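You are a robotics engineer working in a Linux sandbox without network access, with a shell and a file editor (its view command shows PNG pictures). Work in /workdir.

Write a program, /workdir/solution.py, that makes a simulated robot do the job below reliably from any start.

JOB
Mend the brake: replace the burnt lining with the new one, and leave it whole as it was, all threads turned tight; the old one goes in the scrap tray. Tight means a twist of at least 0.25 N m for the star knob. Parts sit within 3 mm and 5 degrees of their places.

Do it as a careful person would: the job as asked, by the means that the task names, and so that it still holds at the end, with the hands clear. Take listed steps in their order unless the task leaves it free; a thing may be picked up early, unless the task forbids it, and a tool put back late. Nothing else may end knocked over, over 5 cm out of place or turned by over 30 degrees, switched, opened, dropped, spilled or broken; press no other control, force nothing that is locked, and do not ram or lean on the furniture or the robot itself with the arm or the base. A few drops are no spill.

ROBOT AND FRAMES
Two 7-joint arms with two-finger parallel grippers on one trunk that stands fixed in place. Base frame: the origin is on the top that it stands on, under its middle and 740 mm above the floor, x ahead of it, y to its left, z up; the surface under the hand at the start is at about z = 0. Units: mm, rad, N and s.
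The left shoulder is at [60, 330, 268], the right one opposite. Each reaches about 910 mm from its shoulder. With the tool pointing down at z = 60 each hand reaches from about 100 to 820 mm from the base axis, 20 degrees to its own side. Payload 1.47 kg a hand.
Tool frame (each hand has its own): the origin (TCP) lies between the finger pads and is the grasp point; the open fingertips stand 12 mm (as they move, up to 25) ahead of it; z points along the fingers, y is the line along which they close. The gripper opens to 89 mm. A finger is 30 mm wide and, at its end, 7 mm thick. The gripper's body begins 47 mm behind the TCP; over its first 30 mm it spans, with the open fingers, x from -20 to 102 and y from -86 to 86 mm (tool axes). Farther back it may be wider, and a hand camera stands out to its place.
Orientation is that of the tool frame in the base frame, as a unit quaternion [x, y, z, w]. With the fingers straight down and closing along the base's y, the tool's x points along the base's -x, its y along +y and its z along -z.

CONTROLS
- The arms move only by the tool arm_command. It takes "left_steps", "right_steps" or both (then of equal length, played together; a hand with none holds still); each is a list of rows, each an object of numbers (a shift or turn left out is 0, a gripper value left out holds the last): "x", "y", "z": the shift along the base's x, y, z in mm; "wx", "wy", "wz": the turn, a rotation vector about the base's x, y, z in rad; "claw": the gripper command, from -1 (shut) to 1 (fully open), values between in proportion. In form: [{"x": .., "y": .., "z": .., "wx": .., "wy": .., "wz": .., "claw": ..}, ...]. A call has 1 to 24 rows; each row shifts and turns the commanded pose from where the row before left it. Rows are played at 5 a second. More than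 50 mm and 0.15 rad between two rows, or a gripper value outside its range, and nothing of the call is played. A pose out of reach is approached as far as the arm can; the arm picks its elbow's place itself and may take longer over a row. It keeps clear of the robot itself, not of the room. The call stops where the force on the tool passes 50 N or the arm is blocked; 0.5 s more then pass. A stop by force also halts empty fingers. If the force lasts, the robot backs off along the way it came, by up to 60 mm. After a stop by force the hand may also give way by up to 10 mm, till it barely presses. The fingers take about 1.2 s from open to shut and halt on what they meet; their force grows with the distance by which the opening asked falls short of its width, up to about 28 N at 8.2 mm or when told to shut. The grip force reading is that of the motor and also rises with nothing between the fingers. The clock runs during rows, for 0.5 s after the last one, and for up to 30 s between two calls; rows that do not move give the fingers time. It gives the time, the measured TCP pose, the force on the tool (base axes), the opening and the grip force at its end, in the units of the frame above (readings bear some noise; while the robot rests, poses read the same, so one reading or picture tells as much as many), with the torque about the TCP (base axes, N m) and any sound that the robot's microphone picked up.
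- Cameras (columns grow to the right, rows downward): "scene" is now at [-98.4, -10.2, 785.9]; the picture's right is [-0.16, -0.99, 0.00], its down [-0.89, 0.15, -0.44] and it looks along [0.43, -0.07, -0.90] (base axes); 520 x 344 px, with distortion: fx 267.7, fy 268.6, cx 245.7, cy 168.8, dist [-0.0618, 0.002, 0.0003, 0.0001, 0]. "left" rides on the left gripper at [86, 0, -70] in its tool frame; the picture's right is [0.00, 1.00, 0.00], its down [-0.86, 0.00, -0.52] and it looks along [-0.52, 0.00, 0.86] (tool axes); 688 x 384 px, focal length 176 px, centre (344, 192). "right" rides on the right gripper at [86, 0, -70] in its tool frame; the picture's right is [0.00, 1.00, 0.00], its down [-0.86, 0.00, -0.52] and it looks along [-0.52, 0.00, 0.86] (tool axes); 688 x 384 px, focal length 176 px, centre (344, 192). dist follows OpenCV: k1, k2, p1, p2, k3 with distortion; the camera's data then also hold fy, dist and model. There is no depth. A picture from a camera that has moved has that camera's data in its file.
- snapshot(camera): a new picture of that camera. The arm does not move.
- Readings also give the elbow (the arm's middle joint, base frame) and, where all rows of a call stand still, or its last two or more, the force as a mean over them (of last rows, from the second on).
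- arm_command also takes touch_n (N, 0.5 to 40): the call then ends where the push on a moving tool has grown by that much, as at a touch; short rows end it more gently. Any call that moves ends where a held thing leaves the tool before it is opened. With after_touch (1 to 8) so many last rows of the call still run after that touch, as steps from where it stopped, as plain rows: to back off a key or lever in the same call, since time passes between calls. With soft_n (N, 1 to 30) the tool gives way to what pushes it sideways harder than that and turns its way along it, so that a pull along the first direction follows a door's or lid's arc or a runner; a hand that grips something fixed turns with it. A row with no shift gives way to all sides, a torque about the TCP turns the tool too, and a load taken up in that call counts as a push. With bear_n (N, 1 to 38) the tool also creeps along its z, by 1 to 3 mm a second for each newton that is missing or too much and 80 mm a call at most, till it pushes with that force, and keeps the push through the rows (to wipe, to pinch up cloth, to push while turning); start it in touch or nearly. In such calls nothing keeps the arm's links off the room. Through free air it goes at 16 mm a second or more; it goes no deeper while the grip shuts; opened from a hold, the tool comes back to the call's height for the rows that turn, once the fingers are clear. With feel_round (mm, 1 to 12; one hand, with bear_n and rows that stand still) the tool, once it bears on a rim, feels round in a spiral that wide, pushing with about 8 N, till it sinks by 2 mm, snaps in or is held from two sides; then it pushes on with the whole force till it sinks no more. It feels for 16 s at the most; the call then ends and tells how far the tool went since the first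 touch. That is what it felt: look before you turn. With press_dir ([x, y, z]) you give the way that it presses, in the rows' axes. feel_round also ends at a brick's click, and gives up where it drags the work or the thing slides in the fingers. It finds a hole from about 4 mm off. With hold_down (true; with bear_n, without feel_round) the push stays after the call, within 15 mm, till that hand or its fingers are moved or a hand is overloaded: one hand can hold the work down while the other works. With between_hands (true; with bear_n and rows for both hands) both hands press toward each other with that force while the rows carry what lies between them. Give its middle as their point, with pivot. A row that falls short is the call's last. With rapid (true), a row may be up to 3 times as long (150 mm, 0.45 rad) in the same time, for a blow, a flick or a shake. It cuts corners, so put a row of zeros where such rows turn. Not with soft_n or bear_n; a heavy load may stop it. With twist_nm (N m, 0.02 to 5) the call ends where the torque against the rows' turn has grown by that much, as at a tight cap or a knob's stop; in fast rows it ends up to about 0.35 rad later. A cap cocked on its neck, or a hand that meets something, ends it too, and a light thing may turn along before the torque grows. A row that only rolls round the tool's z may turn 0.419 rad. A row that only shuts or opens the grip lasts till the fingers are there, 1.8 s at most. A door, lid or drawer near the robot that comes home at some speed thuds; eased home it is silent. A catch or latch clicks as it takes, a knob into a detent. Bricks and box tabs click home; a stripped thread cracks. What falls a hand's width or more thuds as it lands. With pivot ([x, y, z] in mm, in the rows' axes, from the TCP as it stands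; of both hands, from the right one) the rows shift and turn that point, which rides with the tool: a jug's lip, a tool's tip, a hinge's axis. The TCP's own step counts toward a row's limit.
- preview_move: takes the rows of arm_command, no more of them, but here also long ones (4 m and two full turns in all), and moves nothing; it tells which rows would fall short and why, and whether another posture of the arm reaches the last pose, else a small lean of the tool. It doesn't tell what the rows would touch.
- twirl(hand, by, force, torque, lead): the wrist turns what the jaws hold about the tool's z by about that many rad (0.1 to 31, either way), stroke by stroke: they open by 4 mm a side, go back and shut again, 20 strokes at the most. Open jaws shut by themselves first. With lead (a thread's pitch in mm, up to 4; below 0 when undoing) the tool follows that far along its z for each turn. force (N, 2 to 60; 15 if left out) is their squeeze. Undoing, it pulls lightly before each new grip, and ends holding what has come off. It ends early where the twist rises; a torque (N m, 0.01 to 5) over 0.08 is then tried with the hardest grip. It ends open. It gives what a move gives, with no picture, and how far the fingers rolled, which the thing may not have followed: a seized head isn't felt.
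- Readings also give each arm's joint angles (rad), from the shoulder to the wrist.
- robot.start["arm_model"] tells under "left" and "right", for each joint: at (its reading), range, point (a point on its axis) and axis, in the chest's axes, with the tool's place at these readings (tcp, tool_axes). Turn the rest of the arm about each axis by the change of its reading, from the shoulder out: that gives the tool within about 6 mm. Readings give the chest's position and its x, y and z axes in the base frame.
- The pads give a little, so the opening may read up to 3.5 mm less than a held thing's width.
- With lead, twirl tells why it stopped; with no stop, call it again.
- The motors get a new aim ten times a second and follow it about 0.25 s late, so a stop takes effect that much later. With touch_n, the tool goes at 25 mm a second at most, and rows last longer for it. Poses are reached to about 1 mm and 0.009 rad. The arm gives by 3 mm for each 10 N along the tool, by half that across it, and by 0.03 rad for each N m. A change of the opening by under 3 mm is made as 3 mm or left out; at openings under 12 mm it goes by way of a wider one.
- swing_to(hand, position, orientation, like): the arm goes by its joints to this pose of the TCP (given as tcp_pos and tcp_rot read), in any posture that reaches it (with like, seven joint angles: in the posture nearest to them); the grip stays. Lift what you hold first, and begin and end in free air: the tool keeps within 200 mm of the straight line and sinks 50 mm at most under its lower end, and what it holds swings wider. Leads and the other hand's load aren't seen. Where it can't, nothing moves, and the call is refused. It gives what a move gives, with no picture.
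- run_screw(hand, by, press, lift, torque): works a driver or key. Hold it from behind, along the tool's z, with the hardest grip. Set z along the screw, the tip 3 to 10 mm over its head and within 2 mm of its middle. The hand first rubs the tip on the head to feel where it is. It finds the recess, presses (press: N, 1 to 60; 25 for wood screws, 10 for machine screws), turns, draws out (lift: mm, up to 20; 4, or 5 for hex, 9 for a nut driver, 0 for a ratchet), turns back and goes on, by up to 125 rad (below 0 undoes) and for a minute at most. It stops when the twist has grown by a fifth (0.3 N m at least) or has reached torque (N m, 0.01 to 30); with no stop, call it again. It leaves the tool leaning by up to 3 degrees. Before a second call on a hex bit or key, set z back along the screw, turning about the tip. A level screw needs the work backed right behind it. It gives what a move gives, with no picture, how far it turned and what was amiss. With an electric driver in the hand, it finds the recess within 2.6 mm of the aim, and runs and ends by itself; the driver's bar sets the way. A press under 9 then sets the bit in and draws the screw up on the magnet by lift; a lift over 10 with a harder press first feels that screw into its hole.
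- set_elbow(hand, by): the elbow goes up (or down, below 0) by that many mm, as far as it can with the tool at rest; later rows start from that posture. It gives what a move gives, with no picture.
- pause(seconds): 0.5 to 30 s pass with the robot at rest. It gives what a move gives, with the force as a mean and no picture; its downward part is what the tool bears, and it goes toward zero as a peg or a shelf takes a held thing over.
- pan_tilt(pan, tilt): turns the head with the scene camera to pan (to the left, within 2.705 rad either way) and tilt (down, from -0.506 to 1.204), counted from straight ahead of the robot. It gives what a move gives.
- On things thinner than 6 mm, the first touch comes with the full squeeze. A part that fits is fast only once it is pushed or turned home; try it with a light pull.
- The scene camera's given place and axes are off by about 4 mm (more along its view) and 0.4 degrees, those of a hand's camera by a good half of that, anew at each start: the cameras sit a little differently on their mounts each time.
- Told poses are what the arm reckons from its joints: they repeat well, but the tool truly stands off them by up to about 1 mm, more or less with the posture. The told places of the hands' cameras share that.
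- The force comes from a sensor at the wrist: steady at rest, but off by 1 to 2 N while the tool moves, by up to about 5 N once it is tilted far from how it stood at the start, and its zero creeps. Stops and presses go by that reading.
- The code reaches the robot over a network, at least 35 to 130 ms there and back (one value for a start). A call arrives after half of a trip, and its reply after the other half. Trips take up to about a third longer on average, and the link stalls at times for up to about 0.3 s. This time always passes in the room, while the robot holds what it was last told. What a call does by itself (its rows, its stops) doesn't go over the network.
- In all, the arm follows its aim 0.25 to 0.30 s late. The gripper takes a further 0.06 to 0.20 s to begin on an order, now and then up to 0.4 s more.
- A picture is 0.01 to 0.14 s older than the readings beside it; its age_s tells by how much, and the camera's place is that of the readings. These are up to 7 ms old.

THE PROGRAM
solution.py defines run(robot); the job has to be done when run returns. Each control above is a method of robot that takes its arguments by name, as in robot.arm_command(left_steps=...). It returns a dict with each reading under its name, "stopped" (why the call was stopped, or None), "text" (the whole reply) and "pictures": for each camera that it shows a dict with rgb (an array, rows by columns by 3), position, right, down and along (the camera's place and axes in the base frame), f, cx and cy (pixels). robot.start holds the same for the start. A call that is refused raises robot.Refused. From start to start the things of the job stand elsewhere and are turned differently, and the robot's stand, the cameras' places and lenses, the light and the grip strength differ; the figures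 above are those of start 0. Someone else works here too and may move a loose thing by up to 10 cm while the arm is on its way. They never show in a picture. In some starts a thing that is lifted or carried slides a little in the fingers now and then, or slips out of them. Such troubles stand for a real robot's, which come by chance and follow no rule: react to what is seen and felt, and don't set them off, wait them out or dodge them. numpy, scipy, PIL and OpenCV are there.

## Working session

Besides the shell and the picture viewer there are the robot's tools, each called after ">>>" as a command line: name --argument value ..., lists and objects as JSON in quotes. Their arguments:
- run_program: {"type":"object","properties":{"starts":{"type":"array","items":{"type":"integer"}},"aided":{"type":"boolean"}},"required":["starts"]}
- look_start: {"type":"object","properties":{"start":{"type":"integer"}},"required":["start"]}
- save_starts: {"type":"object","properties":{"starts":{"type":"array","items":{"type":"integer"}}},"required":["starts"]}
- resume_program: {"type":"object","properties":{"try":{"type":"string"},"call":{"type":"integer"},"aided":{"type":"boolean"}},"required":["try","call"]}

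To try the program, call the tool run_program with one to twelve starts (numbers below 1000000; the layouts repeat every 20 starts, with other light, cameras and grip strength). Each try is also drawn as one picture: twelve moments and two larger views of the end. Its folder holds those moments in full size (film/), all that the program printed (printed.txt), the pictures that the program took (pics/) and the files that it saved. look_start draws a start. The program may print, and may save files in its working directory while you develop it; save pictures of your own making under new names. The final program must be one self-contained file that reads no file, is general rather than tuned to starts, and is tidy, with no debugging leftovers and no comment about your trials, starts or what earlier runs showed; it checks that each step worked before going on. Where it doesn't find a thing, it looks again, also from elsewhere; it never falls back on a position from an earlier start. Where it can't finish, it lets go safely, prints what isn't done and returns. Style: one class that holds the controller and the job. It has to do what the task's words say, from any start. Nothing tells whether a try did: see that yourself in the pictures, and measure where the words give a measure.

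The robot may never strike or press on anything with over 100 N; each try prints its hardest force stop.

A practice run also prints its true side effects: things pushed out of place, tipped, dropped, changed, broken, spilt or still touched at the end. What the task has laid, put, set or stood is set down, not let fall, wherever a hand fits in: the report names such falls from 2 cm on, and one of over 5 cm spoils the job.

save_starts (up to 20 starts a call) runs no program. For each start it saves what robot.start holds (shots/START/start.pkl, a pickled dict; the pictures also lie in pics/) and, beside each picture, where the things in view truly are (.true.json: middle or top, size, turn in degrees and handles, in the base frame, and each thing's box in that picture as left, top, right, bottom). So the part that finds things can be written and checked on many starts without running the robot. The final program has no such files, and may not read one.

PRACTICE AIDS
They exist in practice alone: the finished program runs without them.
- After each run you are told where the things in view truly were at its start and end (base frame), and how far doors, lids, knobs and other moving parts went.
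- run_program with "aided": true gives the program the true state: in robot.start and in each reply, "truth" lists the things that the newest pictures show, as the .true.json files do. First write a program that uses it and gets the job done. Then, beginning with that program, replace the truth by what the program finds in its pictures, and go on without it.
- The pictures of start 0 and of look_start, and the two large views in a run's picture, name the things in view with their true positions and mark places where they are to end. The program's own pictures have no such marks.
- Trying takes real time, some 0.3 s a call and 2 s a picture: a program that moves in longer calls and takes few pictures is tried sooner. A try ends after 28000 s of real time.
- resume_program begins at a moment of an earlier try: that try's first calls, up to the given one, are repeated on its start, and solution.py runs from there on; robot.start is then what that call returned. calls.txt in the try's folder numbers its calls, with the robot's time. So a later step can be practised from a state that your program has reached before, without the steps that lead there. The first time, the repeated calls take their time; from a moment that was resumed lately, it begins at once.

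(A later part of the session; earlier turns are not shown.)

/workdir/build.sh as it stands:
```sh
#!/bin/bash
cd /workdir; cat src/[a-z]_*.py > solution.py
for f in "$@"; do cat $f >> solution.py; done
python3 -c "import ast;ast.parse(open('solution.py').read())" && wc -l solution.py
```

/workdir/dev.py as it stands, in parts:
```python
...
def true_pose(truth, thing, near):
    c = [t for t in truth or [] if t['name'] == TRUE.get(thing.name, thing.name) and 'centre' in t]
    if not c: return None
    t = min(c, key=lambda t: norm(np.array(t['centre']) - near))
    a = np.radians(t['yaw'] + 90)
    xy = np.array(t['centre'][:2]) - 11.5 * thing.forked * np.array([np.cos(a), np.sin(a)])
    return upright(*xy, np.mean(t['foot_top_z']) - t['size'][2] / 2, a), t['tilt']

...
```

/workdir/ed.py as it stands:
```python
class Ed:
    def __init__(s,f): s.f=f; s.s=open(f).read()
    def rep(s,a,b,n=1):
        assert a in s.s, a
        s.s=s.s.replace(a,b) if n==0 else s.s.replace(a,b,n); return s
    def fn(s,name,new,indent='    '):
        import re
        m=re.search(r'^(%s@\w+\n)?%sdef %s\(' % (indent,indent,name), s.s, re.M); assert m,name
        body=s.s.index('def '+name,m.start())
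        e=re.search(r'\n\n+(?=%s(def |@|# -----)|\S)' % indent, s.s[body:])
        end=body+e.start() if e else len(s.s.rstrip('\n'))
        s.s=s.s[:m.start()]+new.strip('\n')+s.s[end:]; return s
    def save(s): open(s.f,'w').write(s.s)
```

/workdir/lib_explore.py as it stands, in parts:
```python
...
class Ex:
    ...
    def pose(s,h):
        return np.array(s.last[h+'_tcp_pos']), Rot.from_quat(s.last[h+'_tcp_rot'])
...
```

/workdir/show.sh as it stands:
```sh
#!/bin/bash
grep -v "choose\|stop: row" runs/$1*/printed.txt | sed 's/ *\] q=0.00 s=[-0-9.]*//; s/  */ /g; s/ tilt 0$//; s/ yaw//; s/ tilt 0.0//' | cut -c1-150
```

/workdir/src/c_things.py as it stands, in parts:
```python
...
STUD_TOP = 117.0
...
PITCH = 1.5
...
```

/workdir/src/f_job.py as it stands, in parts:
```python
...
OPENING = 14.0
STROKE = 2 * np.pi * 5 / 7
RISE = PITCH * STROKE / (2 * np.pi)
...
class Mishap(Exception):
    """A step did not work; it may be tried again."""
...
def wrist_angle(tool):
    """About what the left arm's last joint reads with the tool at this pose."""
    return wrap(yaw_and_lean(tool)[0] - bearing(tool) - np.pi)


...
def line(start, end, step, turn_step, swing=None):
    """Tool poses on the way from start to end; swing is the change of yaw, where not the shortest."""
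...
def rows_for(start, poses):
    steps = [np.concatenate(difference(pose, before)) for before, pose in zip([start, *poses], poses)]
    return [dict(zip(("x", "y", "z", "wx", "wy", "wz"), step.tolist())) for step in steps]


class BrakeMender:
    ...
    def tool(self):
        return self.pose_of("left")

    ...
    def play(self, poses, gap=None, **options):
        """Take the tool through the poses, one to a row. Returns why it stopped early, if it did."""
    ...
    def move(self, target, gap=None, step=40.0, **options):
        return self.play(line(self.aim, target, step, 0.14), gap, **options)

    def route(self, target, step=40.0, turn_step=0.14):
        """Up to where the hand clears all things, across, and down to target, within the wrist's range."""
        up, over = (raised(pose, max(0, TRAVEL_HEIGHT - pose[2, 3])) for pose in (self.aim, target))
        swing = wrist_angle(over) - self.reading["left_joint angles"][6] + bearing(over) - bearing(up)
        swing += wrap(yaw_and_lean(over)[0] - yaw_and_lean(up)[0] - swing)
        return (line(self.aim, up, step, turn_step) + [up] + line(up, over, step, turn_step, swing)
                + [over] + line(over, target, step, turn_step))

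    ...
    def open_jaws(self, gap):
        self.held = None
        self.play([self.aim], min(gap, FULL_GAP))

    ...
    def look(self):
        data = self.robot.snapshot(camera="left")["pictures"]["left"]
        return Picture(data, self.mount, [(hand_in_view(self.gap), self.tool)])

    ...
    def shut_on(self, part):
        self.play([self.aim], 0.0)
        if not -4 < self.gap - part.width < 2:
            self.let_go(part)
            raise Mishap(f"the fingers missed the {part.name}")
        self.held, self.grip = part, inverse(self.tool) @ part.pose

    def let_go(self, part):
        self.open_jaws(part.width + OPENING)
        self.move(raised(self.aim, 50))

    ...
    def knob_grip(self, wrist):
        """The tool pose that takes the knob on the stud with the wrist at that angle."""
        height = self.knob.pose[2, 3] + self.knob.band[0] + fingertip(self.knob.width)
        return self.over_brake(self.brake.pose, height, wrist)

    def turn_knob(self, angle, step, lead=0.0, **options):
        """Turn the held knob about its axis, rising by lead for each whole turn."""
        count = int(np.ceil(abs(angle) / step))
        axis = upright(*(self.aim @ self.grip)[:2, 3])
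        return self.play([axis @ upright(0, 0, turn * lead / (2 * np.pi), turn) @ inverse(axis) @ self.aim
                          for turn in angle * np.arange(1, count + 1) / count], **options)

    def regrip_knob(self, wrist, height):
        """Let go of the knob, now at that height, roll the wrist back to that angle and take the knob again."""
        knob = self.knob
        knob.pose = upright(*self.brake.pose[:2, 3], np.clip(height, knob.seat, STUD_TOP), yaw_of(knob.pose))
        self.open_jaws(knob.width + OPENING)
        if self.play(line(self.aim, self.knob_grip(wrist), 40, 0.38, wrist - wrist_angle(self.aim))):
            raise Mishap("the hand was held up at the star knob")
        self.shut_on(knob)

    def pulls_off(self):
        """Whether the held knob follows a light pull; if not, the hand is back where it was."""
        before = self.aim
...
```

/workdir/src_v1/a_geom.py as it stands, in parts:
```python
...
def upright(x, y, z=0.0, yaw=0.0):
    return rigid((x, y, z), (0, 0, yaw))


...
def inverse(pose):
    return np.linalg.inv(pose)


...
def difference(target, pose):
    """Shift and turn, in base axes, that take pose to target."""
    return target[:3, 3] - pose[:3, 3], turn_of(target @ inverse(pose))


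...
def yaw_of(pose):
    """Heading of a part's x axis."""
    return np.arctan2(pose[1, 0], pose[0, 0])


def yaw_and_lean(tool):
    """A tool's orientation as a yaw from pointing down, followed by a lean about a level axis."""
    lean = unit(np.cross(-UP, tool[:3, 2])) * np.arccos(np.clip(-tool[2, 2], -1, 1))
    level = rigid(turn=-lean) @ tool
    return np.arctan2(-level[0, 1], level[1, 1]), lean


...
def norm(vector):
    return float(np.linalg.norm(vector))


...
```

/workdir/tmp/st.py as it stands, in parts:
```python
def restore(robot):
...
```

```bash
cd /workdir && ./show.sh 019 | cut -c1-170 | head -150
```

```text
 413.8 TAKE brake disc
 417.5 confirm brake disc [1] q=0.73 s=0.1 [384.3 265.3 -0. ] 0.1 | err [ 0.3 -1.7 -0. ] -0.9
 425.0 THREAD_ON brake disc
 429.4 gauge brake disc [2] q=0.91 s=0.6 [308.6 48.9 131.7] 89.5 tilt 0.3 | err [ 0.6 -1.1 0.7] -0.5
 429.4 base brake [2] q=0.76 s=0.0 [309.5 49.2 -0. ] -0.3
 432.2 aligned brake disc [ [309.7 48.5 122.3] 90.0 tilt 0.3 | err [ 0.7 -0.5 0.3] -1.0 tilt 0 F [-0.3, -0.4, -1.6] T [0.03, -0.03, 0.01]
 435.2 gauge brake disc [3] q=0.88 s=0.3 [309.8 48.2 74.5] 91.9 tilt 0.3 | err [ 0.8 -0.8 0.5] 0.9
 435.2 base brake [3] q=0.61 s=0.0 [309.5 49.4 -0. ] -0.3
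 438.1 aligned brake disc [ [308.5 50. 74.6] 89.5 tilt 0.5 | err [ 0.5 -1. 0.1] 1.5 tilt 0 F [-1.0, -0.5, -1.9] T [0.06, -0.1, 0.02]
 441.2 down brake disc [ [310.4 49.5 51.2] 89.5 tilt 0.5 | err [ 0.4 -0.5 0.2] 1.5 tilt 0 F [1.4, -2.4, 2.8] T [0.1, -0.01, 0.04]
 444.2 confirm brake disc [4] q=0.83 s=-0.1 [309.7 49.7 51. ] 86.5 | err [-0.3 -0.3 -0. ] -1.5
 444.2 TAKE upper lining
 450.9 confirm upper lining [5] q=0.79 s=0.2 [430.5 174. -0. ] 44.1 | err [-1.3 -1. -0. ] 0.1
 458.1 THREAD_ON upper lining
 461.4 gauge upper lining [6] q=0.78 s=0.0 [309.9 48.5 131.1] 0.7 tilt 0.2 | err [-0.6 -1.5 -0.4] 0.7
 461.4 base brake [6] q=0.80 s=0.0 [309.5 49.1 -0. ] -0.3
 462.7 aligned upper lining [ [309.1 49.3 122.6] -0.3 tilt 0.1 | err [-0.4 -0.9 -0.4] 0.7 tilt 0 F [-0.1, -0.6, -0.4] T [0.07, -0.02, 0.01]
 465.7 gauge upper lining [7] q=0.72 s=0.2 [308.7 49.2 74.5] -1.0 tilt 0.1 | err [-1.8 -1. -0. ] 0.0
 465.7 base brake [7] q=0.64 s=0.0 [309.7 49.2 -0. ] -0.3
 468.6 aligned upper lining [ [308.7 49.1 74.9] -0.4 tilt 0.5 | err [-0.8 -0.9 0.4] -0.4 tilt 1 F [0.0, -0.4, -0.5] T [0.05, 0.0, 0.01]
 470.5 down upper lining [ [309. 49.1 64.1] -0.4 tilt 0.4 | err [-1.5 -0.9 0.1] -0.4 tilt 0 F [-0.7, 0.1, 2.9] T [0.13, -0.03, 0.02]
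 472.7 confirm upper lining [8] q=0.69 s=0.1 [309.5 49.1 64. ] -0.3 | err [-1. -0.9 -0. ] -0.3
 472.7 TAKE spring plate
 478.2 confirm spring plate [9] q=0.88 s=-0.0 [191.4 29.5 0. ] -1.4 | err [ 0.4 -0.5 0. ] -0.0
 485.4 THREAD_ON spring plate
 488.3 gauge spring plate [10] q=0.60 s=0.4 [309.4 49. 131.3] 28.4 tilt 0.1 | err [ 0.4 -1. 0.3] 0.0
 488.3 base brake [10] q=0.79 s=-0.0 [309.4 49.1 -0. ] -0.3
 491.0 aligned spring plate [ [308.9 48.8 122.9] 28.4 tilt 0.2 | err [-0.1 -1.2 -0.1] 0.0 tilt 0 F [-0.1, -0.5, -1.4] T [0.05, -0.03, 0.01]
 498.1 down spring plate [ [309.2 49.1 74.8] 28.4 tilt 0.1 | err [ 0.2 -0.9 -0.2] 0.0 tilt 0 F [-0.6, -0.3, 0.5] T [0.05, -0.04, 0.02]
 500.7 confirm spring plate [11] q=0.83 s=0.2 [309.2 48.9 75.5] 27.8 | err [ 0.2 -1.1 0.5] -0.0
 500.7 TAKE star knob
 503.5 confirm star knob [12] q=0.78 s=0.2 [332.5 182.8 -0. ] 152.9 | err [-0.5 -1.2 -0. ] -1.1
 510.7 SCREW_ON star knob
 515.6 gauge star knob [13] q=0.84 s=0.4 [308.7 49. 131. ] -100.8 tilt 0.3 | err [-0.3 -1. -0. ] 0.2
 515.6 base brake [13] q=0.73 s=0.0 [309.4 49. -0. ] -0.3
 517.7 aligned star knob [ [309.1 48.7 123. ] -101.0 tilt 0.4 | err [ 0.1 -0.3 -0. ] 0.0 tilt 1 F [-0.1, -0.7, -0.5] T [0.08, -0.03, 0.01]
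 520.2 stroke star knob [ [309.3 49.3 115.5] -100.5 tilt 0.3 | err [-0.7 -0.7 0.5] -0.5 tilt 0 F [-0.2, -0.9, 0.5] T [0.09, -0.02, 0.02]
 527.2 stroke end star knob [ [310.5 49.3 114.3] 2.1 tilt 0.4 | err [ 0.5 -0.7 0.3] -0.9 tilt 0 F [1.5, 1.3, 2.7] T [0.09, 0.01, 0.05]
 533.4 stroke star knob [ [309.5 49.2 114.9] 2.1 | err [-0.5 -0.8 0.9] -0.9 tilt 0 F [-0.1, -0.6, 0.1] T [0.09, -0.02, 0.0]
 542.0 stroke end star knob [ [310.4 49.7 113.5] 105.2 tilt 0.2 | err [ 0.4 -0.3 0.5] -0.8 tilt 0 F [2.6, 3.5, 4.6] T [0.11, 0.04, 0.06]
 548.4 stroke star knob [ [309.5 49.2 113.9] 105.2 | err [-0.5 -0.8 0.9] 0.2 tilt 0 F [5.1, -1.6, -0.1] T [0.05, -0.12, -0.03]
 553.8 stroke end star knob [ [310.6 50. 112.5] -151.2 tilt 0.3 | err [0.6 0. 0.5] -0.2 tilt 0 F [4.6, 1.4, 4.5] T [0.14, -0.14, 0.04]
 560.4 stroke star knob [ [309.5 49.2 112.8] -151.2 | err [-0.5 -0.8 0.8] -0.2 tilt 0 F [9.8, -3.2, -0.2] T [0.05, 0.15, 0.03]
 568.1 stroke end star knob [ [310.1 50. 111.4] -47.9 tilt 0.6 | err [0.1 0. 0.4] 0.1 tilt 0 F [7.3, -0.1, 2.9] T [0.2, -0.15, 0.05]
 572.7 stop: l short [306.1 49. 142. ] F [-0.2, -0.5, 0.0] T [0.05, -0.04, 0.02]
Trying again: the hand was held up at the star knob.
 572.7 TAKE_STOCK star knob
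 580.2 confirm star knob [14, 15] q=0.83 s=-0.1 [309.5 49.2 109.5] -47.5 | err [-0.5 -0.8 -1.5] 0.5
 580.2 TAKE star knob
 584.7 confirm star knob [16] q=0.85 s=0.4 [309.8 49.3 110. ] -48.2 | err [-0.2 -0.7 -1. ] -0.2
 631.7 SCREW_ON star knob
 633.3 gauge star knob [17] q=0.82 s=0.2 [310. 48.1 130.7] -99.7 tilt 0.1 | err [-0. -0.9 -1.3] 0.3
 633.3 base brake [17] q=0.80 s=0.0 [309.4 49.1 -0. ] -0.3
 636.2 aligned star knob [ [309.3 49.3 122.6] -99.7 tilt 0.4 | err [-0.7 -0.7 -0.9] -0.7 tilt 0 F [-0.3, -0.5, -0.5] T [0.07, -0.07, 0.02]
 638.7 stroke star knob [ [309.6 49.1 114.7] -99.7 tilt 0.4 | err [-0.4 -0.9 -0.3] -0.7 tilt 0 F [0.2, 0.8, -0.7] T [0.04, -0.04, 0.0]
 647.0 stroke end star knob [ [310.7 49.9 113.4] 3.1 tilt 0.2 | err [ 0.7 -0.1 -0.6] 0.1 tilt 0 F [1.2, 3.2, 2.6] T [0.05, -0.01, 0.06]
 653.4 stroke star knob [ [309.5 49.2 114.9] 3.1 | err [-0.5 -0.8 0.9] 0.1 tilt 0 F [6.9, -1.7, -0.2] T [0.11, 0.34, 0.04]
 662.4 stroke end star knob [ [310.4 49.9 113.5] 106.1 tilt 0.3 | err [ 0.4 -0.1 0.5] 0.1 tilt 0 F [4.0, 2.8, 4.0] T [0.13, 0.0, 0.02]
 668.9 stroke star knob [ [309.5 49.2 113.9] 106.1 | err [-0.5 -0.8 0.9] 0.1 tilt 0 F [4.1, 0.0, 0.7] T [0.12, 0.03, -0.03]
 677.4 stroke end star knob [ [310.2 49.9 112.7] -150.8 tilt 0.1 | err [ 0.2 -0.1 0.7] 0.2 tilt 0 F [3.1, 3.1, 3.4] T [0.14, -0.01, 0.05]
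 683.7 stroke star knob [ [309.5 49.2 112.8] -150.8 | err [-0.5 -0.8 0.8] 0.2 tilt 0 F [4.5, -0.6, -0.2] T [0.01, -0.2, 0.0]
 690.7 stroke end star knob [ [310.4 49.9 111.5] -47.6 tilt 0.2 | err [ 0.4 -0.1 0.5] 0.4 tilt 0 F [3.9, 4.3, 5.1] T [0.12, -0.17, 0.05]
 695.2 stop: l short [307.2 47.8 141.3] F [-0.1, -0.3, -0.2] T [0.05, -0.04, 0.02]
Trying again: the hand was held up at the star knob.
 695.2 TAKE_STOCK star knob
 702.8 confirm star knob [18, 19] q=0.90 s=0.1 [309.7 49. 110. ] -47.7 | err [-0.3 -1. -1. ] 0.3
 702.8 TAKE star knob
 707.0 confirm star knob [20] q=0.87 s=0.2 [310. 49.4 109.5] -47.5 | err [-0. -0.6 -1.5] 0.5
 753.2 SCREW_ON star knob
 754.8 gauge star knob [21] q=0.84 s=0.1 [309.8 47.6 131.4] -100.0 tilt 0.2 | err [-0.2 -1.4 -1.1] 0.0
 754.8 base brake [21] q=0.82 s=0.0 [309.5 49. -0. ] -0.3
 756.1 aligned star knob [ [309.6 49.2 122.7] -100.0 tilt 0.2 | err [-0.4 -0.8 -1.3] 0.0 tilt 0 F [-0.4, -0.3, -0.5] T [0.04, -0.08, 0.02]
 758.6 stroke star knob [ [309.7 49.1 114.4] -100.0 tilt 0.2 | err [-0.3 -0.9 -0.6] 0.0 tilt 0 F [-0.1, -2.2, -0.7] T [0.06, -0.03, 0.02]
 766.8 stroke end star knob [ [310.4 50.1 113.2] 2.7 | err [ 0.4 0.1 -0.8] -0.3 tilt 0 F [2.1, 0.8, 2.0] T [0.09, 0.0, 0.05]
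 772.8 stroke star knob [ [309.5 49.2 114.9] 2.7 | err [-0.5 -0.8 0.9] -0.3 tilt 0 F [2.5, -0.7, -0.2] T [0.1, -0.06, 0.0]
 779.8 stroke end star knob [ [310.5 50. 113.9] 105.6 tilt 0.1 | err [ 0.5 -0. 0.9] -0.4 tilt 0 F [3.0, 3.0, 4.5] T [0.11, -0.03, 0.06]
 786.6 stroke star knob [ [309.5 49.2 113.9] 105.6 | err [-0.5 -0.8 0.9] -0.4 tilt 0 F [4.4, -1.2, -0.1] T [0.09, 0.05, -0.04]
 794.8 stroke end star knob [ [310.6 50. 112.8] -151.5 tilt 0.2 | err [0.6 0. 0.8] -0.5 tilt 0 F [4.5, 1.3, 3.9] T [0.21, -0.23, 0.06]
 799.4 stop: l short [306.5 48.5 142.5] F [-0.4, -0.6, -0.3] T [0.07, -0.08, 0.03]
Trying again: the hand was held up at the star knob.
 799.4 TAKE_STOCK star knob
 806.9 confirm star knob [22, 23] q=0.88 s=0.0 [309.6 49.1 111. ] -151.3 | err [-0.4 -0.9 -1. ] -0.3
 806.9 TAKE star knob
 811.5 confirm star knob [24] q=0.84 s=0.3 [309.9 49.2 111. ] -151.1 | err [-0.1 -0.8 -1. ] -0.1
 846.4 SCREW_ON star knob
 848.1 gauge star knob [25] q=0.82 s=0.0 [309.2 46.9 130.8] -100.0 tilt 0.2 | err [-0.8 -1.1 -1.2] 0.0
 848.1 base brake [25] q=0.77 s=0.0 [309.3 49.1 -0. ] -0.3
 850.2 aligned star knob [ [309.2 48.7 123.7] -100.0 tilt 0.2 | err [-0.8 -1.3 -1.3] 0.0 tilt 0 F [-0.3, -0.6, -0.5] T [0.07, -0.08, 0.02]
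 852.8 stroke star knob [ [309.3 49. 114.7] -100.0 tilt 0.2 | err [-0.7 -1. -0.3] -1.0 tilt 0 F [0.0, -0.4, 0.2] T [0.02, -0.04, 0.03]
 859.8 stroke end star knob [ [310.9 49.7 113.3] 3.2 tilt 0.1 | err [ 0.9 -0.3 -0.7] -0.8 tilt 0 F [2.9, 3.5, 4.0] T [0.13, -0.2, 0.07]
 866.2 stroke star knob [ [309.5 49.2 114.9] 3.2 | err [-0.5 -0.8 0.9] 0.2 tilt 0 F [4.3, -0.6, 0.1] T [0.03, 0.04, -0.02]
 875.6 stroke end star knob [ [310.3 50.1 113.9] 106.4 tilt 0.1 | err [0.3 0.1 0.9] -0.6 tilt 0 F [5.6, 3.0, 2.7] T [0.09, 0.03, 0.07]
 881.9 stroke star knob [ [309.5 49.2 113.9] 106.4 | err [-0.5 -0.8 0.9] -0.6 tilt 0 F [6.7, -2.3, -0.1] T [0.04, -0.19, -0.01]
 888.1 stroke end star knob [ [310.5 49.7 112.7] -150.5 tilt 0.2 | err [ 0.5 -0.3 0.7] -0.5 tilt 0 F [6.8, 1.1, 2.9] T [0.19, -0.23, 0.04]
 892.6 stop: l short [305.8 48.6 142.9] F [-0.2, -0.3, -0.4] T [0.03, -0.06, 0.02]
Trying again: the hand was held up at the star knob.
 892.6 TAKE_STOCK star knob
 900.2 confirm star knob [26, 27] q=0.87 s=0.1 [309.7 49.2 111. ] -150.0 | err [-0.3 -0.8 -1. ] -0.0
 900.2 TAKE star knob
 904.6 confirm star knob [28] q=0.85 s=0.2 [310.1 49.2 110.5] -150.0 | err [ 0.1 -0.8 -1.5] 0.0
 939.6 SCREW_ON star knob
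 941.3 gauge star knob [29] q=0.79 s=0.0 [310.3 47.1 131. ] -99.7 tilt 0.2 | err [ 0.3 -0.9 -1. ] -0.7 tilt 1
 941.3 base brake [29] q=0.77 s=0.0 [309.5 49.1 -0. ] -0.3
 944.1 aligned star knob [ [309.2 48.6 122.8] -99.6 tilt 0.3 | err [ 0.2 -1.4 -1.2] -0.6 tilt 1 F [-0.5, -0.7, -0.4] T [0.09, -0.09, 0.02]
 946.9 stroke star knob [ [309.7 48.8 113.9] -99.7 tilt 0.2 | err [-0.3 -1.2 -1.1] -0.7 tilt 0 F [0.0, -0.3, 0.6] T [0.04, -0.04, 0.04]
 952.7 stroke end star knob [ [310.7 50. 112.9] 3.4 tilt 0.3 | err [ 0.7 -0. -1.1] -0.6 tilt 0 F [3.0, 3.8, 2.3] T [0.09, -0.24, 0.07]
 959.1 stroke star knob [ [309.5 49.2 114.9] 3.4 | err [-0.5 -0.8 0.9] -0.6 tilt 0 F [3.1, -0.7, 0.0] T [0.03, -0.11, -0.03]
 965.3 stroke end star knob [ [310.8 50.1 113.8] 106.7 tilt 0.3 | err [0.8 0.1 0.8] -0.3 tilt 0 F [4.4, 3.3, 5.2] T [0.14, 0.0, 0.04]
 969.9 stop: l short [306.5 47.8 143.1] F [-0.5, -0.7, 0.3] T [0.08, -0.08, 0.02]
Trying again: the hand was held up at the star knob.
 969.9 TAKE_STOCK star knob
 977.4 confirm star knob [30, 31] q=0.90 s=0.1 [309.9 49.2 112. ] 107.1 | err [-0.1 -0.8 -1. ] 0.1
 977.4 TAKE star knob
 981.6 confirm star knob [32] q=0.84 s=0.2 [309.5 49.1 112.5] 107.4 | err [-0.5 -0.9 -0.5] 0.4
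1004.8 SCREW_ON star knob
1006.5 gauge star knob [33] q=0.82 s=0.5 [310.1 47.5 130.8] -100.8 | err [ 0.1 -0.5 -0.2] -1.8
1006.5 base brake [33] q=0.79 s=0.0 [309.3 49. -0. ] -0.3
1007.8 aligned star knob [ [309.1 48.8 123.8] -100.9 tilt 0.2 | err [ 0.1 -1.2 -0.2] -1.9 tilt 0 F [-0.6, -0.5, -0.4] T [0.06, -0.08, 0.02]
1010.3 stroke star knob [ [309.6 49.5 115.1] -100.9 | err [-0.4 -0.5 0.1] -1.9 tilt 0 F [-0.4, -0.3, 0.2] T [0.08, -0.06, 0.03]
1017.3 stroke end star knob [ [310.2 50.1 113.9] 1.9 tilt 0.4 | err [ 0.2 0.1 -0.1] -2.1 tilt 0 F [0.5, 3.2, 2.6] T [0.06, -0.09, 0.07]
1023.8 stroke star knob [ [309.5 49.2 114.9] 1.9 | err [-0.5 -0.8 0.9] -2.1 tilt 0 F [-0.7, -0.3, 0.3] T [0.04, -0.14, 0.01]
1031.5 stroke end star knob [ [310.5 49.8 113.5] 104.9 tilt 0.2 | err [ 0.5 -0.2 0.5] -2.1 tilt 0 F [0.8, 0.4, 4.0] T [0.15, -0.06, 0.06]
1038.0 stroke star knob [ [309.5 49.2 113.9] 104.9 | err [-0.5 -0.8 0.9] -2.1 tilt 0 F [2.2, -0.8, -0.1] T [0.08, -0.09, -0.01]
1044.2 stroke end star knob [ [310.5 49.8 112.6] -152.5 tilt 0.2 | err [ 0.5 -0.2 0.6] -1.5 tilt 0 F [3.5, 0.7, 3.4] T [0.11, -0.11, 0.05]
1050.5 stroke star knob [ [309.5 49.2 112.8] -152.5 | err [-0.5 -0.8 0.8] -1.5 tilt 0 F [3.2, 0.7, 0.5] T [0.05, -0.27, -0.01]
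1057.9 stroke end star knob [ [310.2 50. 111.1] -49.6 tilt 0.3 | err [0.2 0. 0.1] -1.6 tilt 0 F [4.6, 2.8, 3.0] T [0.14, -0.29, 0.05]
1064.3 stroke star knob [ [309.5 49.2 111.7] -49.6 | err [-0.5 -0.8 0.7] -1.6 tilt 0 F [4.1, -2.2, 0.1] T [0.05, -0.25, -0.02]
1072.9 stroke end star knob [ [310.4 50.1 110.3] 53.5 tilt 0.1 | err [0.4 0.1 0.3] -2.5 tilt 0 F [4.7, 2.4, 3.3] T [0.15, -0.27, 0.06]
1079.4 stroke star knob [ [309.5 49.2 110.6] 53.5 | err [-0.5 -0.8 0.6] -1.5 tilt 0 F [6.1, -2.2, 0.1] T [0.02, -0.28, 0.04]
1085.1 stroke end star knob [ [310.3 49.9 109.1] 156.9 tilt 0.4 | err [ 0.3 -0.1 0.1] -2.1 tilt 0 F [4.0, 1.2, 4.5] T [0.17, -0.07, 0.05]
1089.7 stop: l short [305.8 49.3 140.1] F [-1.0, -0.5, 0.3] T [0.06, -0.17, 0.01]
Trying again: the hand was held up at the star knob.
1089.7 TAKE_STOCK star knob
1097.3 confirm star knob [34, 35] q=0.89 s=0.2 [309.5 49.1 108. ] 157.9 | err [-0.5 -0.9 -1. ] -1.1
1097.3 TAKE star knob
1101.7 confirm star knob [36] q=0.90 s=0.3 [309.5 49.2 108. ] 158.6 | err [-0.5 -0.8 -1. ] -0.4
1170.7 SCREW_ON star knob
1172.3 gauge star knob [37] q=0.77 s=0.2 [310.5 47.3 130.9] -99.1 tilt 0.3 | err [-0.5 -0.7 -0.6] -0.1 tilt 1
1172.3 base brake [37] q=0.78 s=0.0 [309.5 49. -0. ] -0.3
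1175.2 aligned star knob [ [309.4 49.5 123.5] -99.1 tilt 0.5 | err [ 0.4 -0.5 -1. ] -0.1 tilt 1 F [-0.4, -0.5, -0.4] T [0.07, -0.07, 0.01]
1177.8 stroke star knob [ [309.6 49.5 114.6] -99.1 tilt 0.2 | err [-0.4 -0.5 -0.4] -0.1 tilt 0 F [0.0, -0.5, 0.5] T [0.04, -0.04, 0.02]
1186.0 stroke end star knob [ [310.1 50.2 113.2] 3.4 tilt 0.3 | err [ 0.1 0.2 -0.8] -0.6 tilt 0 F [-2.4, 3.2, 3.8] T [0.04, -0.05, 0.05]
1192.4 stroke star knob [ [309.5 49.2 114.9] 3.4 | err [-0.5 -0.8 0.9] -0.6 tilt 0 F [-0.4, -0.5, 0.2] T [0.07, -0.07, 0.0]
1201.0 stroke end star knob [ [310.4 49.9 113.9] 106.6 tilt 0.2 | err [ 0.4 -0.1 0.9] -1.4 tilt 0 F [1.0, 2.8, 3.0] T [0.06, -0.07, 0.04]
1207.5 stroke star knob [ [309.5 49.2 113.9] 106.6 | err [-0.5 -0.8 0.9] -1.4 tilt 0 F [3.0, -0.6, 0.1] T [0.07, -0.01, 0.01]
1214.9 stroke end star knob [ [310.4 50. 112.6] -150.4 tilt 0.1 | err [0.4 0. 0.6] -1.4 tilt 0 F [0.7, 3.4, 5.4] T [0.09, -0.05, 0.05]
1221.3 stroke star knob [ [309.5 49.2 112.8] -150.4 | err [-0.5 -0.8 0.8] -1.4 tilt 0 F [2.8, -0.8, 0.0] T [0.11, -0.06, -0.02]
1231.5 stroke end star knob [ [310.6 49.8 111.6] -47.1 tilt 0.2 | err [ 0.6 -0.2 0.6] -1.1 tilt 0 F [5.3, 3.6, 3.4] T [0.15, -0.27, 0.04]
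1237.9 stroke star knob [ [309.5 49.2 111.7] -47.1 | err [-0.5 -0.8 0.7] -0.1 tilt 0 F [2.6, -0.1, 0.9] T [0.09, -0.15, -0.02]
1243.3 stroke end star knob [ [310.3 49.9 110.6] 56.3 tilt 0.1 | err [ 0.3 -0.1 0.6] -0.7 tilt 0 F [6.0, -0.1, 2.2] T [0.14, -0.05, 0.04]
```

View /workdir/runs/019_start4/film.png

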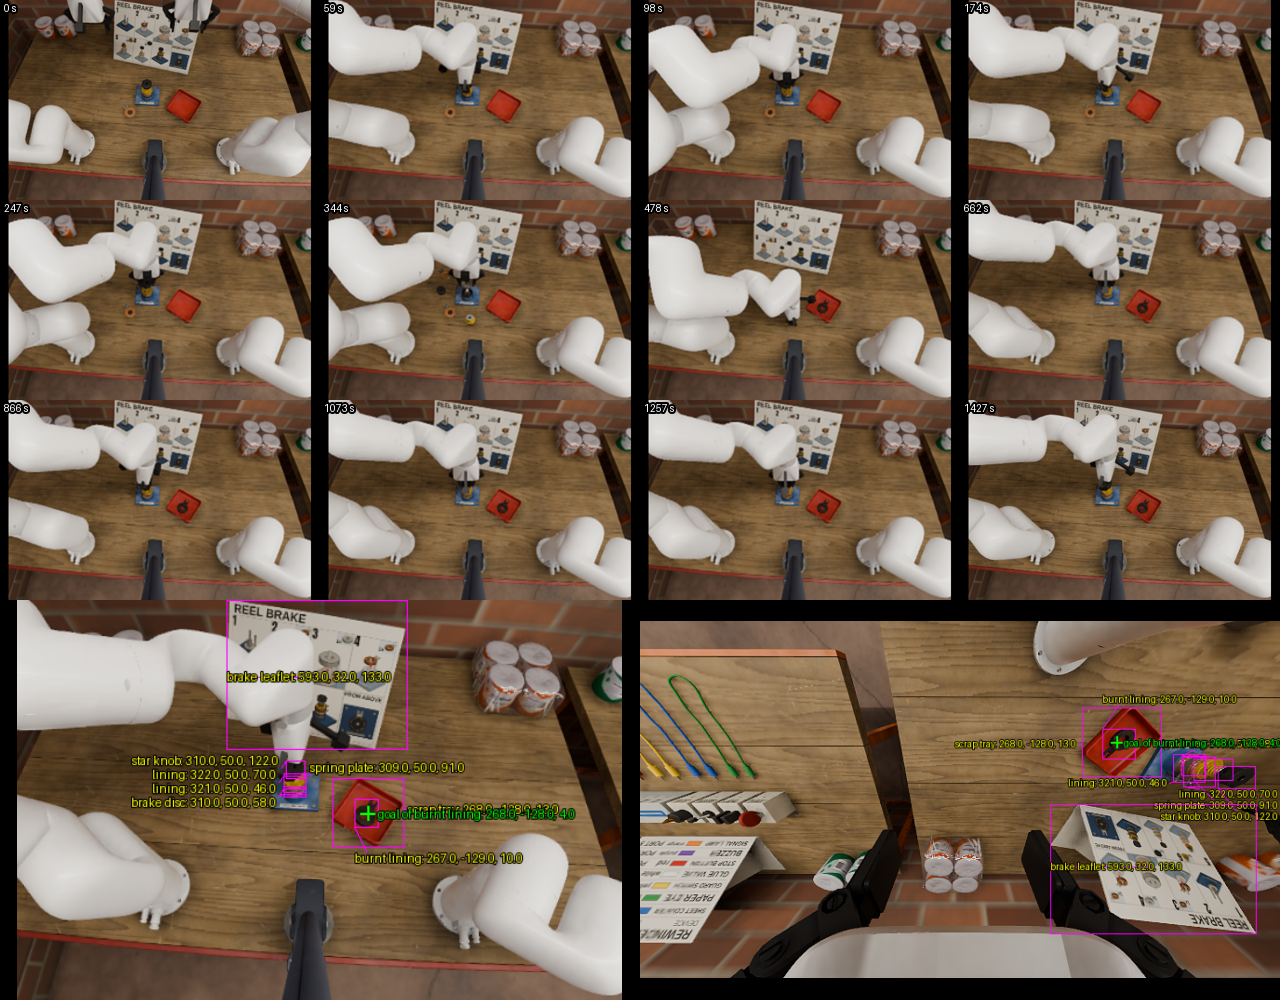

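```bash
cd /workdir && grep -l twirl -r runs/*/calls.txt runs/*/printed.txt 2>/dev/null; grep -n twirl -r tmp/*.py src_v1/*.py lib_explore.py | head; ls runs; ls runs/019_start4 | head -60; grep -h -i "twirl\|stroke" runs/00*/printed.txt | head -30
```

```text
runs/004_start0/calls.txt
runs/005_start0/calls.txt
002_start0
003_start0
004_start0
005_start0
006_start0
007_start0
008_start1
008_start13
008_start5
008_start6
008_start7
009_start1
010_start0
011_start17
012_start17
013_start0
014_start1
015_start4
016_start4
017_start4
018_start4
019_start4
calls.txt
film
film.png
p001.pkl
p002.pkl
p003.pkl
p004.pkl
p005.pkl
p006.pkl
p007.pkl
p008.pkl
p009.pkl
p010.pkl
p011.pkl
p012.pkl
p013.pkl
p014.pkl
p015.pkl
p016.pkl
p017.pkl
p018.pkl
p019.pkl
p020.pkl
p021.pkl
p022.pkl
p023.pkl
p024.pkl
p025.pkl
p026.pkl
p027.pkl
p028.pkl
p029.pkl
p030.pkl
p031.pkl
p032.pkl
p033.pkl
p034.pkl
p035.pkl
p036.pkl
p037.pkl
p038.pkl
p039.pkl
p040.pkl
p041.pkl
p042.pkl
p043.pkl
pics
printed.txt
solution.py
['clock: 90.3', 'fingers rolled: -6.283', 'strokes: 3']
['clock: 128.6', 'fingers rolled: -6.283', 'strokes: 4']
['clock: 168.0', 'fingers rolled: -6.283', 'strokes: 4']
['clock: 207.8', 'fingers rolled: -6.283', 'strokes: 4']
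['clock: 247.0', 'fingers rolled: -6.283', 'strokes: 4']
['clock: 285.8', 'fingers rolled: -6.283', 'strokes: 4']
['clock: 320.1', 'fingers rolled: -2.827', 'strokes: 4', 'stopped: it turns too hard, or the strokes slip, at about 0.85 N m']
tw 320.1 [312.2, 100.2, 145.1] [  0.4   2.9 178.9] F [0.4, 0.0, -0.2] T [0.0, 0.07, 0.0] gap 67.6 0.0 j [0.183, -0.382, 0.541, 2.627, 0.297, 0.85, 0.478] it turns too hard, or the strokes slip, at about 0.85 N m
['clock: 329.6', 'fingers rolled: -2.793', 'strokes: 2', 'stopped: it has come off its thread and is still held']
```

```bash
cd /workdir && awk '$2>505 && $2<582' runs/019_start4/calls.txt | cut -c1-160; grep -h -i "stopped\|twirl\|tw " runs/005*/printed.txt | cut -c1-220 | head -30
```

```text
281 507.7 s arm_command
282 509.6 s arm_command
283 510.7 s arm_command
284 510.8 s preview_move
285 515.6 s arm_command
286 515.6 s snapshot
287 516.9 s arm_command
288 517.7 s arm_command
289 520.2 s arm_command
290 527.2 s arm_command
291 528.3 s arm_command
292 531.3 s arm_command
293 533.4 s arm_command
294 542.0 s arm_command
295 543.5 s arm_command
296 546.5 s arm_command
297 548.4 s arm_command
298 553.8 s arm_command
299 555.4 s arm_command
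300 558.5 s arm_command
301 560.4 s arm_command
302 568.1 s arm_command
303 569.7 s arm_command
304 572.7 s arm_command
305 572.8 s preview_move
306 576.1 s arm_command
307 576.2 s snapshot
308 576.3 s preview_move
309 580.2 s arm_command
310 580.3 s snapshot
311 580.7 s preview_move
tw 207.8 [310.0, 100.1, 141.8] [ -0.    1.8 179.6] F [0.2, 0.0, -0.2] T [0.0, 0.04, 0.0] gap 67.6 0.0 j [0.227, -0.372, 0.51, 2.635, 0.264, 0.838, 0.524] None
tw 247.0 [310.3, 100.2, 143.2] [ -0.    2.  179.6] F [0.2, -0.2, 0.0] T [0.03, 0.05, 0.0] gap 67.6 0.1 j [0.218, -0.375, 0.517, 2.632, 0.267, 0.843, 0.52] None
tw 285.8 [309.8, 100.4, 144.9] [ -0.    2.7 178.4] F [0.0, -0.3, -0.2] T [0.04, 0.02, 0.0] gap 68.5 0.1 j [0.213, -0.386, 0.518, 2.635, 0.284, 0.846, 0.485] None
['clock: 320.1', 'fingers rolled: -2.827', 'strokes: 4', 'stopped: it turns too hard, or the strokes slip, at about 0.85 N m']
tw 320.1 [312.2, 100.2, 145.1] [  0.4   2.9 178.9] F [0.4, 0.0, -0.2] T [0.0, 0.07, 0.0] gap 67.6 0.0 j [0.183, -0.382, 0.541, 2.627, 0.297, 0.85, 0.478] it turns too hard, or the strokes slip, at about 0.85 N m
['clock: 329.6', 'fingers rolled: -2.793', 'strokes: 2', 'stopped: it has come off its thread and is still held']
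tw 329.6 [310.9, 100.2, 150.9] [ -1.5   0.1 -20.4] F [0.3, -0.2, -0.5] T [0.02, 0.06, 0.01] gap 45.2 25.9 j [-0.353, -0.658, 1.031, 2.578, 0.682, 1.049, 2.976] it has come off its thread and is still held
```

```bash
cd /workdir && cat > tmp/x2.py <<'EOF'
def run(robot):
    d = restore(robot)
    k = d.knob
    k.pose = upright(309.5, 49.2, 112.8, np.radians(-151.2))
    d.held, d.grip = k, inverse(d.tool) @ k.pose
    def st(tag):
        y, l = yaw_and_lean(d.tool)
        print(tag, round(d.reading['clock'],1), 'tool', d.tool[:3,3], 'aim', d.aim[:3,3], 'lean', np.degrees(l), 'F', d.reading['left_wrist_force'], 'T', d.reading['left_wrist_torque'], 'j', d.reading['left_joint angles'], d.reading['stopped'])
    st('start')
    d.turn_knob(-STROKE, 0.19, bear_n=4, twist_nm=0.1); st('stroke'); print(d.reading['text'])
    d.open_jaws(k.width + OPENING); st('open')
    poses = line(d.aim, d.knob_grip(STROKE/2), 40, 0.38, STROKE/2 - wrist_angle(d.aim))
    print(rows_for(d.aim, poses)[:2])
    d.reading = robot.arm_command(left_steps=rows_for(d.aim, poses)); d.aim = poses[-1]; st('rolled'); print(d.reading['text'])
    for i in range(3):
        d.reading = robot.arm_command(left_steps=[{}]); st('still')
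EOF
./build.sh dev.py tmp/st.py tmp/x2.py
```

```text
1353 solution.py
```

>>> resume_program --try "019_start4" --call 301 --aided true

```text
start 4: the program ran to its end; ended at 575 s after 6 calls; force stops 0; side effects: none; picture: runs/020_start4/film.png
truly, at the start (base frame, mm): lining middle [229.0, 134.0, 6.0], turned -50.0 degrees; brake disc middle [310.0, 50.0, 58.0], turned -90.0 degrees; lining middle [322.0, 50.0, 69.0], turned -90.0 degrees; spring plate middle [310.0, 50.0, 91.0], turned -90.0 degrees; star knob middle [310.0, 50.0, 119.0], turned -90.0 degrees; burnt lining middle [322.0, 50.0, 46.0], turned -90.0 degrees; scrap top [268.0, -128.0, 4.0], turned -121.0 degrees; brake leaflet middle [593.0, 32.0, 133.0], turned -101.0 degrees; scrap tray middle [268.0, -128.0, 13.0], turned -121.0 degrees
truly, at the end (base frame, mm): lining middle [321.0, 50.0, 46.0], turned -91.0 degrees; brake disc middle [310.0, 50.0, 58.0], turned -2.0 degrees; lining middle [322.0, 50.0, 70.0], turned -90.0 degrees; spring plate middle [309.0, 50.0, 91.0], turned -60.0 degrees; star knob middle [310.0, 50.0, 123.0], turned -139.0 degrees; burnt lining middle [267.0, -129.0, 10.0], turned -121.0 degrees; scrap top [268.0, -128.0, 4.0], turned -121.0 degrees; scrap tray middle [268.0, -128.0, 13.0], turned -121.0 degrees; brake leaflet middle [593.0, 32.0, 133.0], turned -101.0 degrees
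wrist_force: [0.9, -0.6, 0.7]
right_wrist_torque: [0.08, 0.13, -0.02]
right_finger_gap: 88.8
right_grasp_force: 0.1
right_joint angles: [1.005, -1.33, -0.63, 2.037, -0.792, 2.208, -2.85]
right_elbow: [-61.2, -578.0, 379.1]
left joints allow a turn about the tool's z of: [0.698, -6.109]
chest position: [0.1, -0.1, 268.0]
chest axes: [[1.0, 0.0, 0.0], [0.0, 1.0, 0.0], [0.0, 0.0, 1.0]]
head pan, tilt: [0.07, 1.098]
open 570.2 tool [312.   49.8 142.4] aim [312.   49.8 142.4] lean [ 0.23 -0.11  0.  ] F [-0.2, -0.5, 0.0] T [0.06, -0.05, 0.02] j [0.457, -0.201, 0.379, 2.506, 0.096, 0.826, -2.318] None
[{'x': -0.20874333333335926, 'y': -0.051951666666667506, 'z': 0.15855635727811546, 'wx': -0.00089376825961856, 'wy': -0.0007216418928302332, 'wz': 0.37410394268268354}, {'x': -0.20874333333330242, 'y': -0.051951666666667506, 'z': 0.15855635727811546, 'wx': -0.0008336380006964573, 'wy': -0.0006450773732346418, 'wz': 0.3741042213639381}]
rolled 573.1 tool [306.3  48.5 141.3] aim [309.5   49.18 144.3 ] lean [ 0.42  0.21 -0.  ] F [0.0, -0.8, 0.0] T [0.1, -0.01, 0.01] j [-0.15, -0.34, 0.986, 2.498, 0.367, 0.878, 1.969] None
clock: 573.1
left_tcp_pos: [306.3, 48.5, 141.3]
left_tcp_rot: [0.764, 0.645, 0.001, -0.004]
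left_wrist_force: [0.0, -0.8, 0.0]
left_wrist_torque: [0.1, -0.01, 0.01]
left_finger_gap: 59.6
left_grasp_force: 0.1
left_joint angles: [-0.15, -0.34, 0.986, 2.498, 0.367, 0.878, 1.969]
left_elbow: [-2.8, 276.0, 554.1]
right_tcp_pos: [260.4, -539.8, 379.7]
right_tcp_rot: [0.0, 1.0, 0.0, 0.0]
right_wrist_force: [0.9, -0.6, 0.6]
right_wrist_torque: [0.09, 0.13, -0.02]
right_finger_gap: 88.8
right_grasp_force: 0.2
right_joint angles: [1.005, -1.33, -0.63, 2.037, -0.792, 2.208, -2.85]
right_elbow: [-61.2, -578.0, 379.1]
left joints allow a turn about the tool's z of: [5.236, -1.571]
chest position: [0.1, -0.1, 268.0]
chest axes: [[1.0, 0.0, 0.0], [0.0, 1.0, 0.0], [0.0, 0.0, 1.0]]
head pan, tilt: [0.07, 1.098]
still 573.9 tool [305.9  48.8 140.8] aim [309.5   49.18 144.3 ] lean [ 0.42  0.21 -0.  ] F [0.0, -0.4, -0.1] T [0.05, -0.01, 0.02] j [-0.148, -0.34, 0.986, 2.499, 0.367, 0.876, 1.963] None
still 574.7 tool [305.9  48.7 140.8] aim [309.5   49.18 144.3 ] lean [ 0.5   0.12 -0.  ] F [-0.1, -0.5, 0.0] T [0.06, -0.02, 0.0] j [-0.148, -0.34, 0.986, 2.499, 0.367, 0.876, 1.963] None
still 575.5 tool [305.9  48.7 140.8] aim [309.5   49.18 144.3 ] lean [ 0.5   0.12 -0.  ] F [0.0, -0.4, -0.1] T [0.05, -0.01, 0.01] j [-0.148, -0.34, 0.986, 2.499, 0.367, 0.876, 1.963] None
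```

```bash
cd /workdir && head -14 runs/020_start4/printed.txt
```

```text
start 560.4 tool [309.2  47.7 143.7] aim [309.2  47.7 143.7] lean [-0.28 -0.38  0.  ] F [9.8, -3.2, -0.2] T [0.05, 0.15, 0.03] j [-0.267, -0.421, 1.089, 2.492, 0.475, 0.901, 1.88] None
stroke 568.6 tool [312.   49.8 142.4] aim [312.   49.8 142.4] lean [ 0.12 -0.11  0.  ] F [6.3, 1.2, 5.8] T [0.23, -0.14, 0.06] j [0.459, -0.201, 0.377, 2.506, 0.096, 0.824, -2.32] None
clock: 568.6
left_tcp_pos: [312.0, 49.8, 142.4]
left_tcp_rot: [-0.029, 1.0, 0.001, 0.001]
left_wrist_force: [6.3, 1.2, 5.8]
left_wrist_torque: [0.23, -0.14, 0.06]
left_finger_gap: 45.6
left_grasp_force: 26.7
left_joint angles: [0.459, -0.201, 0.377, 2.506, 0.096, 0.824, -2.32]
left_elbow: [41.9, 316.9, 565.0]
right_tcp_pos: [260.4, -539.8, 379.7]
right_tcp_rot: [0.0, 1.0, 0.0, 0.0]
right_wrist_force: [0.9, -0.6, 0.7]
```

```bash
cd /workdir && python3 - <<'EOF'
from ed import Ed
e=Ed('src/f_job.py')
e.fn('regrip_knob','''
    def regrip_knob(self, wrist, height):
        """Let go of the knob, now at that height, roll the wrist back to that angle and take the knob again."""
        knob = self.knob
        knob.pose = upright(*self.brake.pose[:2, 3], np.clip(height, knob.seat, STUD_TOP), yaw_of(knob.pose))
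        self.open_jaws(knob.width + OPENING)
        target = self.knob_grip(wrist)
        self.play(line(self.aim, target, 40, 0.38, wrist - wrist_angle(self.aim)))
        self.settle(target)
        self.shut_on(knob)
''')
e.rep('''    def route(self''','''    def settle(self, target):
        """Correct what the arm is off from the target that it has just moved to."""
        for _ in range(3):
            shift, turn = difference(self.tool, target)
            if norm(shift) < 1.0 and norm(turn) < 0.02:
                return
            self.aim = self.tool
            self.move(target)
        if norm(self.tool[:3, 3] - target[:3, 3]) > 3:
            raise Mishap("the hand does not get to its place")

    def route(self''')
e.save()
EOF
cat > tmp/x2.py <<'EOF'
def run(robot):
    d = restore(robot)
    k = d.knob
    k.pose = upright(309.3, 49.3, 115.5, np.radians(-100.5))
    d.held, d.grip = k, inverse(d.tool) @ k.pose
    def st(tag):
        y, l = yaw_and_lean(d.tool)
        t = true_pose(d.reading.get('truth'), k, k.pose[:3,3])
        print(tag, round(d.reading['clock'],1), 'tool', d.tool[:3,3], round(np.degrees(y),1), 'aim', d.aim[:3,3], 'F', d.reading['left_wrist_force'], 'T', d.reading['left_wrist_torque'], 'gap', d.gap, t and (t[0][2,3], round(np.degrees(yaw_of(t[0])))), d.reading['stopped'])
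    st('start')
    for height in 115.5 - RISE * np.arange(1, 15):
        stopped = d.turn_knob(-STROKE, 0.38 if height > 109 else 0.06, PITCH, twist_nm=0.1); st('stroke')
        if stopped:
            for i in range(40):
                d.turn_knob(-0.02, 0.02); st('nudge')
                if abs(d.reading['left_wrist_torque'][2]) > 0.5: break
            d.let_go(k); st('end'); d.look(); st('end')
            break
        d.regrip_knob(STROKE / 2, height); st('regrip')
EOF
./build.sh dev.py tmp/st.py tmp/x2.py
```

```text
1368 solution.py
```

>>> resume_program --try "019_start4" --call 289 --aided true

```text
start 4: the program ran to its end; ended at 655 s after 71 calls; force stops 0; side effects: none; picture: runs/021_start4/film.png
truly, at the start (base frame, mm): lining middle [229.0, 134.0, 6.0], turned -50.0 degrees; brake disc middle [310.0, 50.0, 58.0], turned -90.0 degrees; lining middle [322.0, 50.0, 69.0], turned -90.0 degrees; spring plate middle [310.0, 50.0, 91.0], turned -90.0 degrees; star knob middle [310.0, 50.0, 119.0], turned -90.0 degrees; burnt lining middle [322.0, 50.0, 46.0], turned -90.0 degrees; scrap top [268.0, -128.0, 4.0], turned -121.0 degrees; brake leaflet middle [593.0, 32.0, 133.0], turned -101.0 degrees; scrap tray middle [268.0, -128.0, 13.0], turned -121.0 degrees
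truly, at the end (base frame, mm): lining middle [321.0, 50.0, 46.0], turned -91.0 degrees; brake disc middle [310.0, 50.0, 57.0], turned -2.0 degrees; lining middle [322.0, 50.0, 69.0], turned -90.0 degrees; spring plate middle [309.0, 50.0, 91.0], turned -60.0 degrees; star knob middle [310.0, 50.0, 119.0], turned -24.0 degrees; burnt lining middle [267.0, -129.0, 10.0], turned -121.0 degrees; scrap top [268.0, -128.0, 4.0], turned -121.0 degrees; scrap tray middle [268.0, -128.0, 13.0], turned -121.0 degrees; brake leaflet middle [593.0, 32.0, 133.0], turned -101.0 degrees
tool [309.7  49.7 140.2] 81.4 aim [309.64  49.72 140.2 ] F [-1.1, 0.5, 2.9] T [0.06, -0.04, 0.2] gap 46.0 (np.float64(107.0), 80) None
nudge 642.9 tool [309.7  49.7 140.2] 80.3 aim [309.64  49.72 140.2 ] F [-1.1, 0.5, 2.9] T [0.09, -0.06, 0.21] gap 46.0 (np.float64(107.0), 79) None
nudge 643.7 tool [309.7  49.7 140.1] 79.3 aim [309.64  49.72 140.18] F [-0.9, 0.4, 2.8] T [0.07, -0.01, 0.21] gap 46.0 (np.float64(107.0), 78) None
nudge 644.5 tool [309.7  49.7 140.1] 78.1 aim [309.64  49.72 140.16] F [-1.0, 0.4, 2.8] T [0.07, 0.03, 0.25] gap 46.0 (np.float64(107.0), 77) None
nudge 645.2 tool [309.7  49.7 140.1] 77.0 aim [309.64  49.72 140.15] F [-3.1, 1.9, 5.1] T [0.03, -0.22, 0.25] gap 46.0 (np.float64(107.0), 76) None
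nudge 646.0 tool [309.7  49.7 140.1] 75.8 aim [309.64  49.72 140.14] F [-1.0, -0.3, 3.5] T [0.23, 0.24, 0.18] gap 46.0 (np.float64(107.0), 75) None
nudge 646.8 tool [309.8  49.9 139.9] 74.9 aim [309.66  49.76 140.09] F [2.2, -2.1, -0.2] T [0.03, 0.04, 0.32] gap 46.0 (np.float64(107.0), 74) None
nudge 647.5 tool [309.9  49.8 139.9] 73.7 aim [309.7   49.77 140.05] F [-4.1, 2.1, 6.9] T [0.1, -0.11, 0.23] gap 46.0 (np.float64(107.0), 73) None
nudge 648.3 tool [309.9  49.9 139.8] 72.6 aim [309.72  49.8  140.  ] F [-0.1, -0.5, 3.5] T [0.21, 0.29, 0.31] gap 46.0 (np.float64(107.0), 72) None
nudge 649.1 tool [309.8  49.9 139.8] 71.7 aim [309.73  49.83 139.96] F [0.9, -1.6, 1.6] T [0.07, 0.23, 0.35] gap 46.0 (np.float64(107.0), 71) None
nudge 649.9 tool [309.9  49.9 139.8] 70.2 aim [309.75  49.85 139.93] F [-2.3, 0.8, 4.1] T [-0.11, -0.33, 0.35] gap 46.0 (np.float64(107.0), 70) None
nudge 650.6 tool [309.8  49.8 139.7] 69.3 aim [309.75  49.84 139.88] F [-0.1, -1.2, 2.5] T [0.06, 0.13, 0.42] gap 46.0 (np.float64(107.0), 69) None
nudge 651.4 tool [309.8  49.9 139.7] 68.0 aim [309.75  49.86 139.85] F [-0.8, -0.4, 3.7] T [0.09, 0.12, 0.47] gap 46.0 (np.float64(107.0), 68) None
nudge 652.2 tool [309.9  49.9 139.6] 67.2 aim [309.77  49.87 139.8 ] F [-2.8, 1.0, 3.7] T [-0.06, -0.3, 0.37] gap 46.0 (np.float64(107.0), 67) None
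nudge 653.0 tool [309.8  50.  139.6] 65.9 aim [309.76  49.9  139.76] F [0.8, -1.8, -0.2] T [-0.1, -0.28, 0.51] gap 46.0 (np.float64(107.0), 66) None
end 655.1 tool [308.9  49.9 189.5] 65.1 aim [309.6   49.92 189.67] F [0.0, -0.5, -0.3] T [0.06, -0.03, 0.01] gap 60.0 (np.float64(107.0), 66) None
end 655.1 tool [308.9  49.9 189.5] 65.1 aim [309.6   49.92 189.67] F [0.0, -0.5, -0.3] T [0.06, -0.03, 0.01] gap 60.0 (np.float64(107.0), 66) None
```

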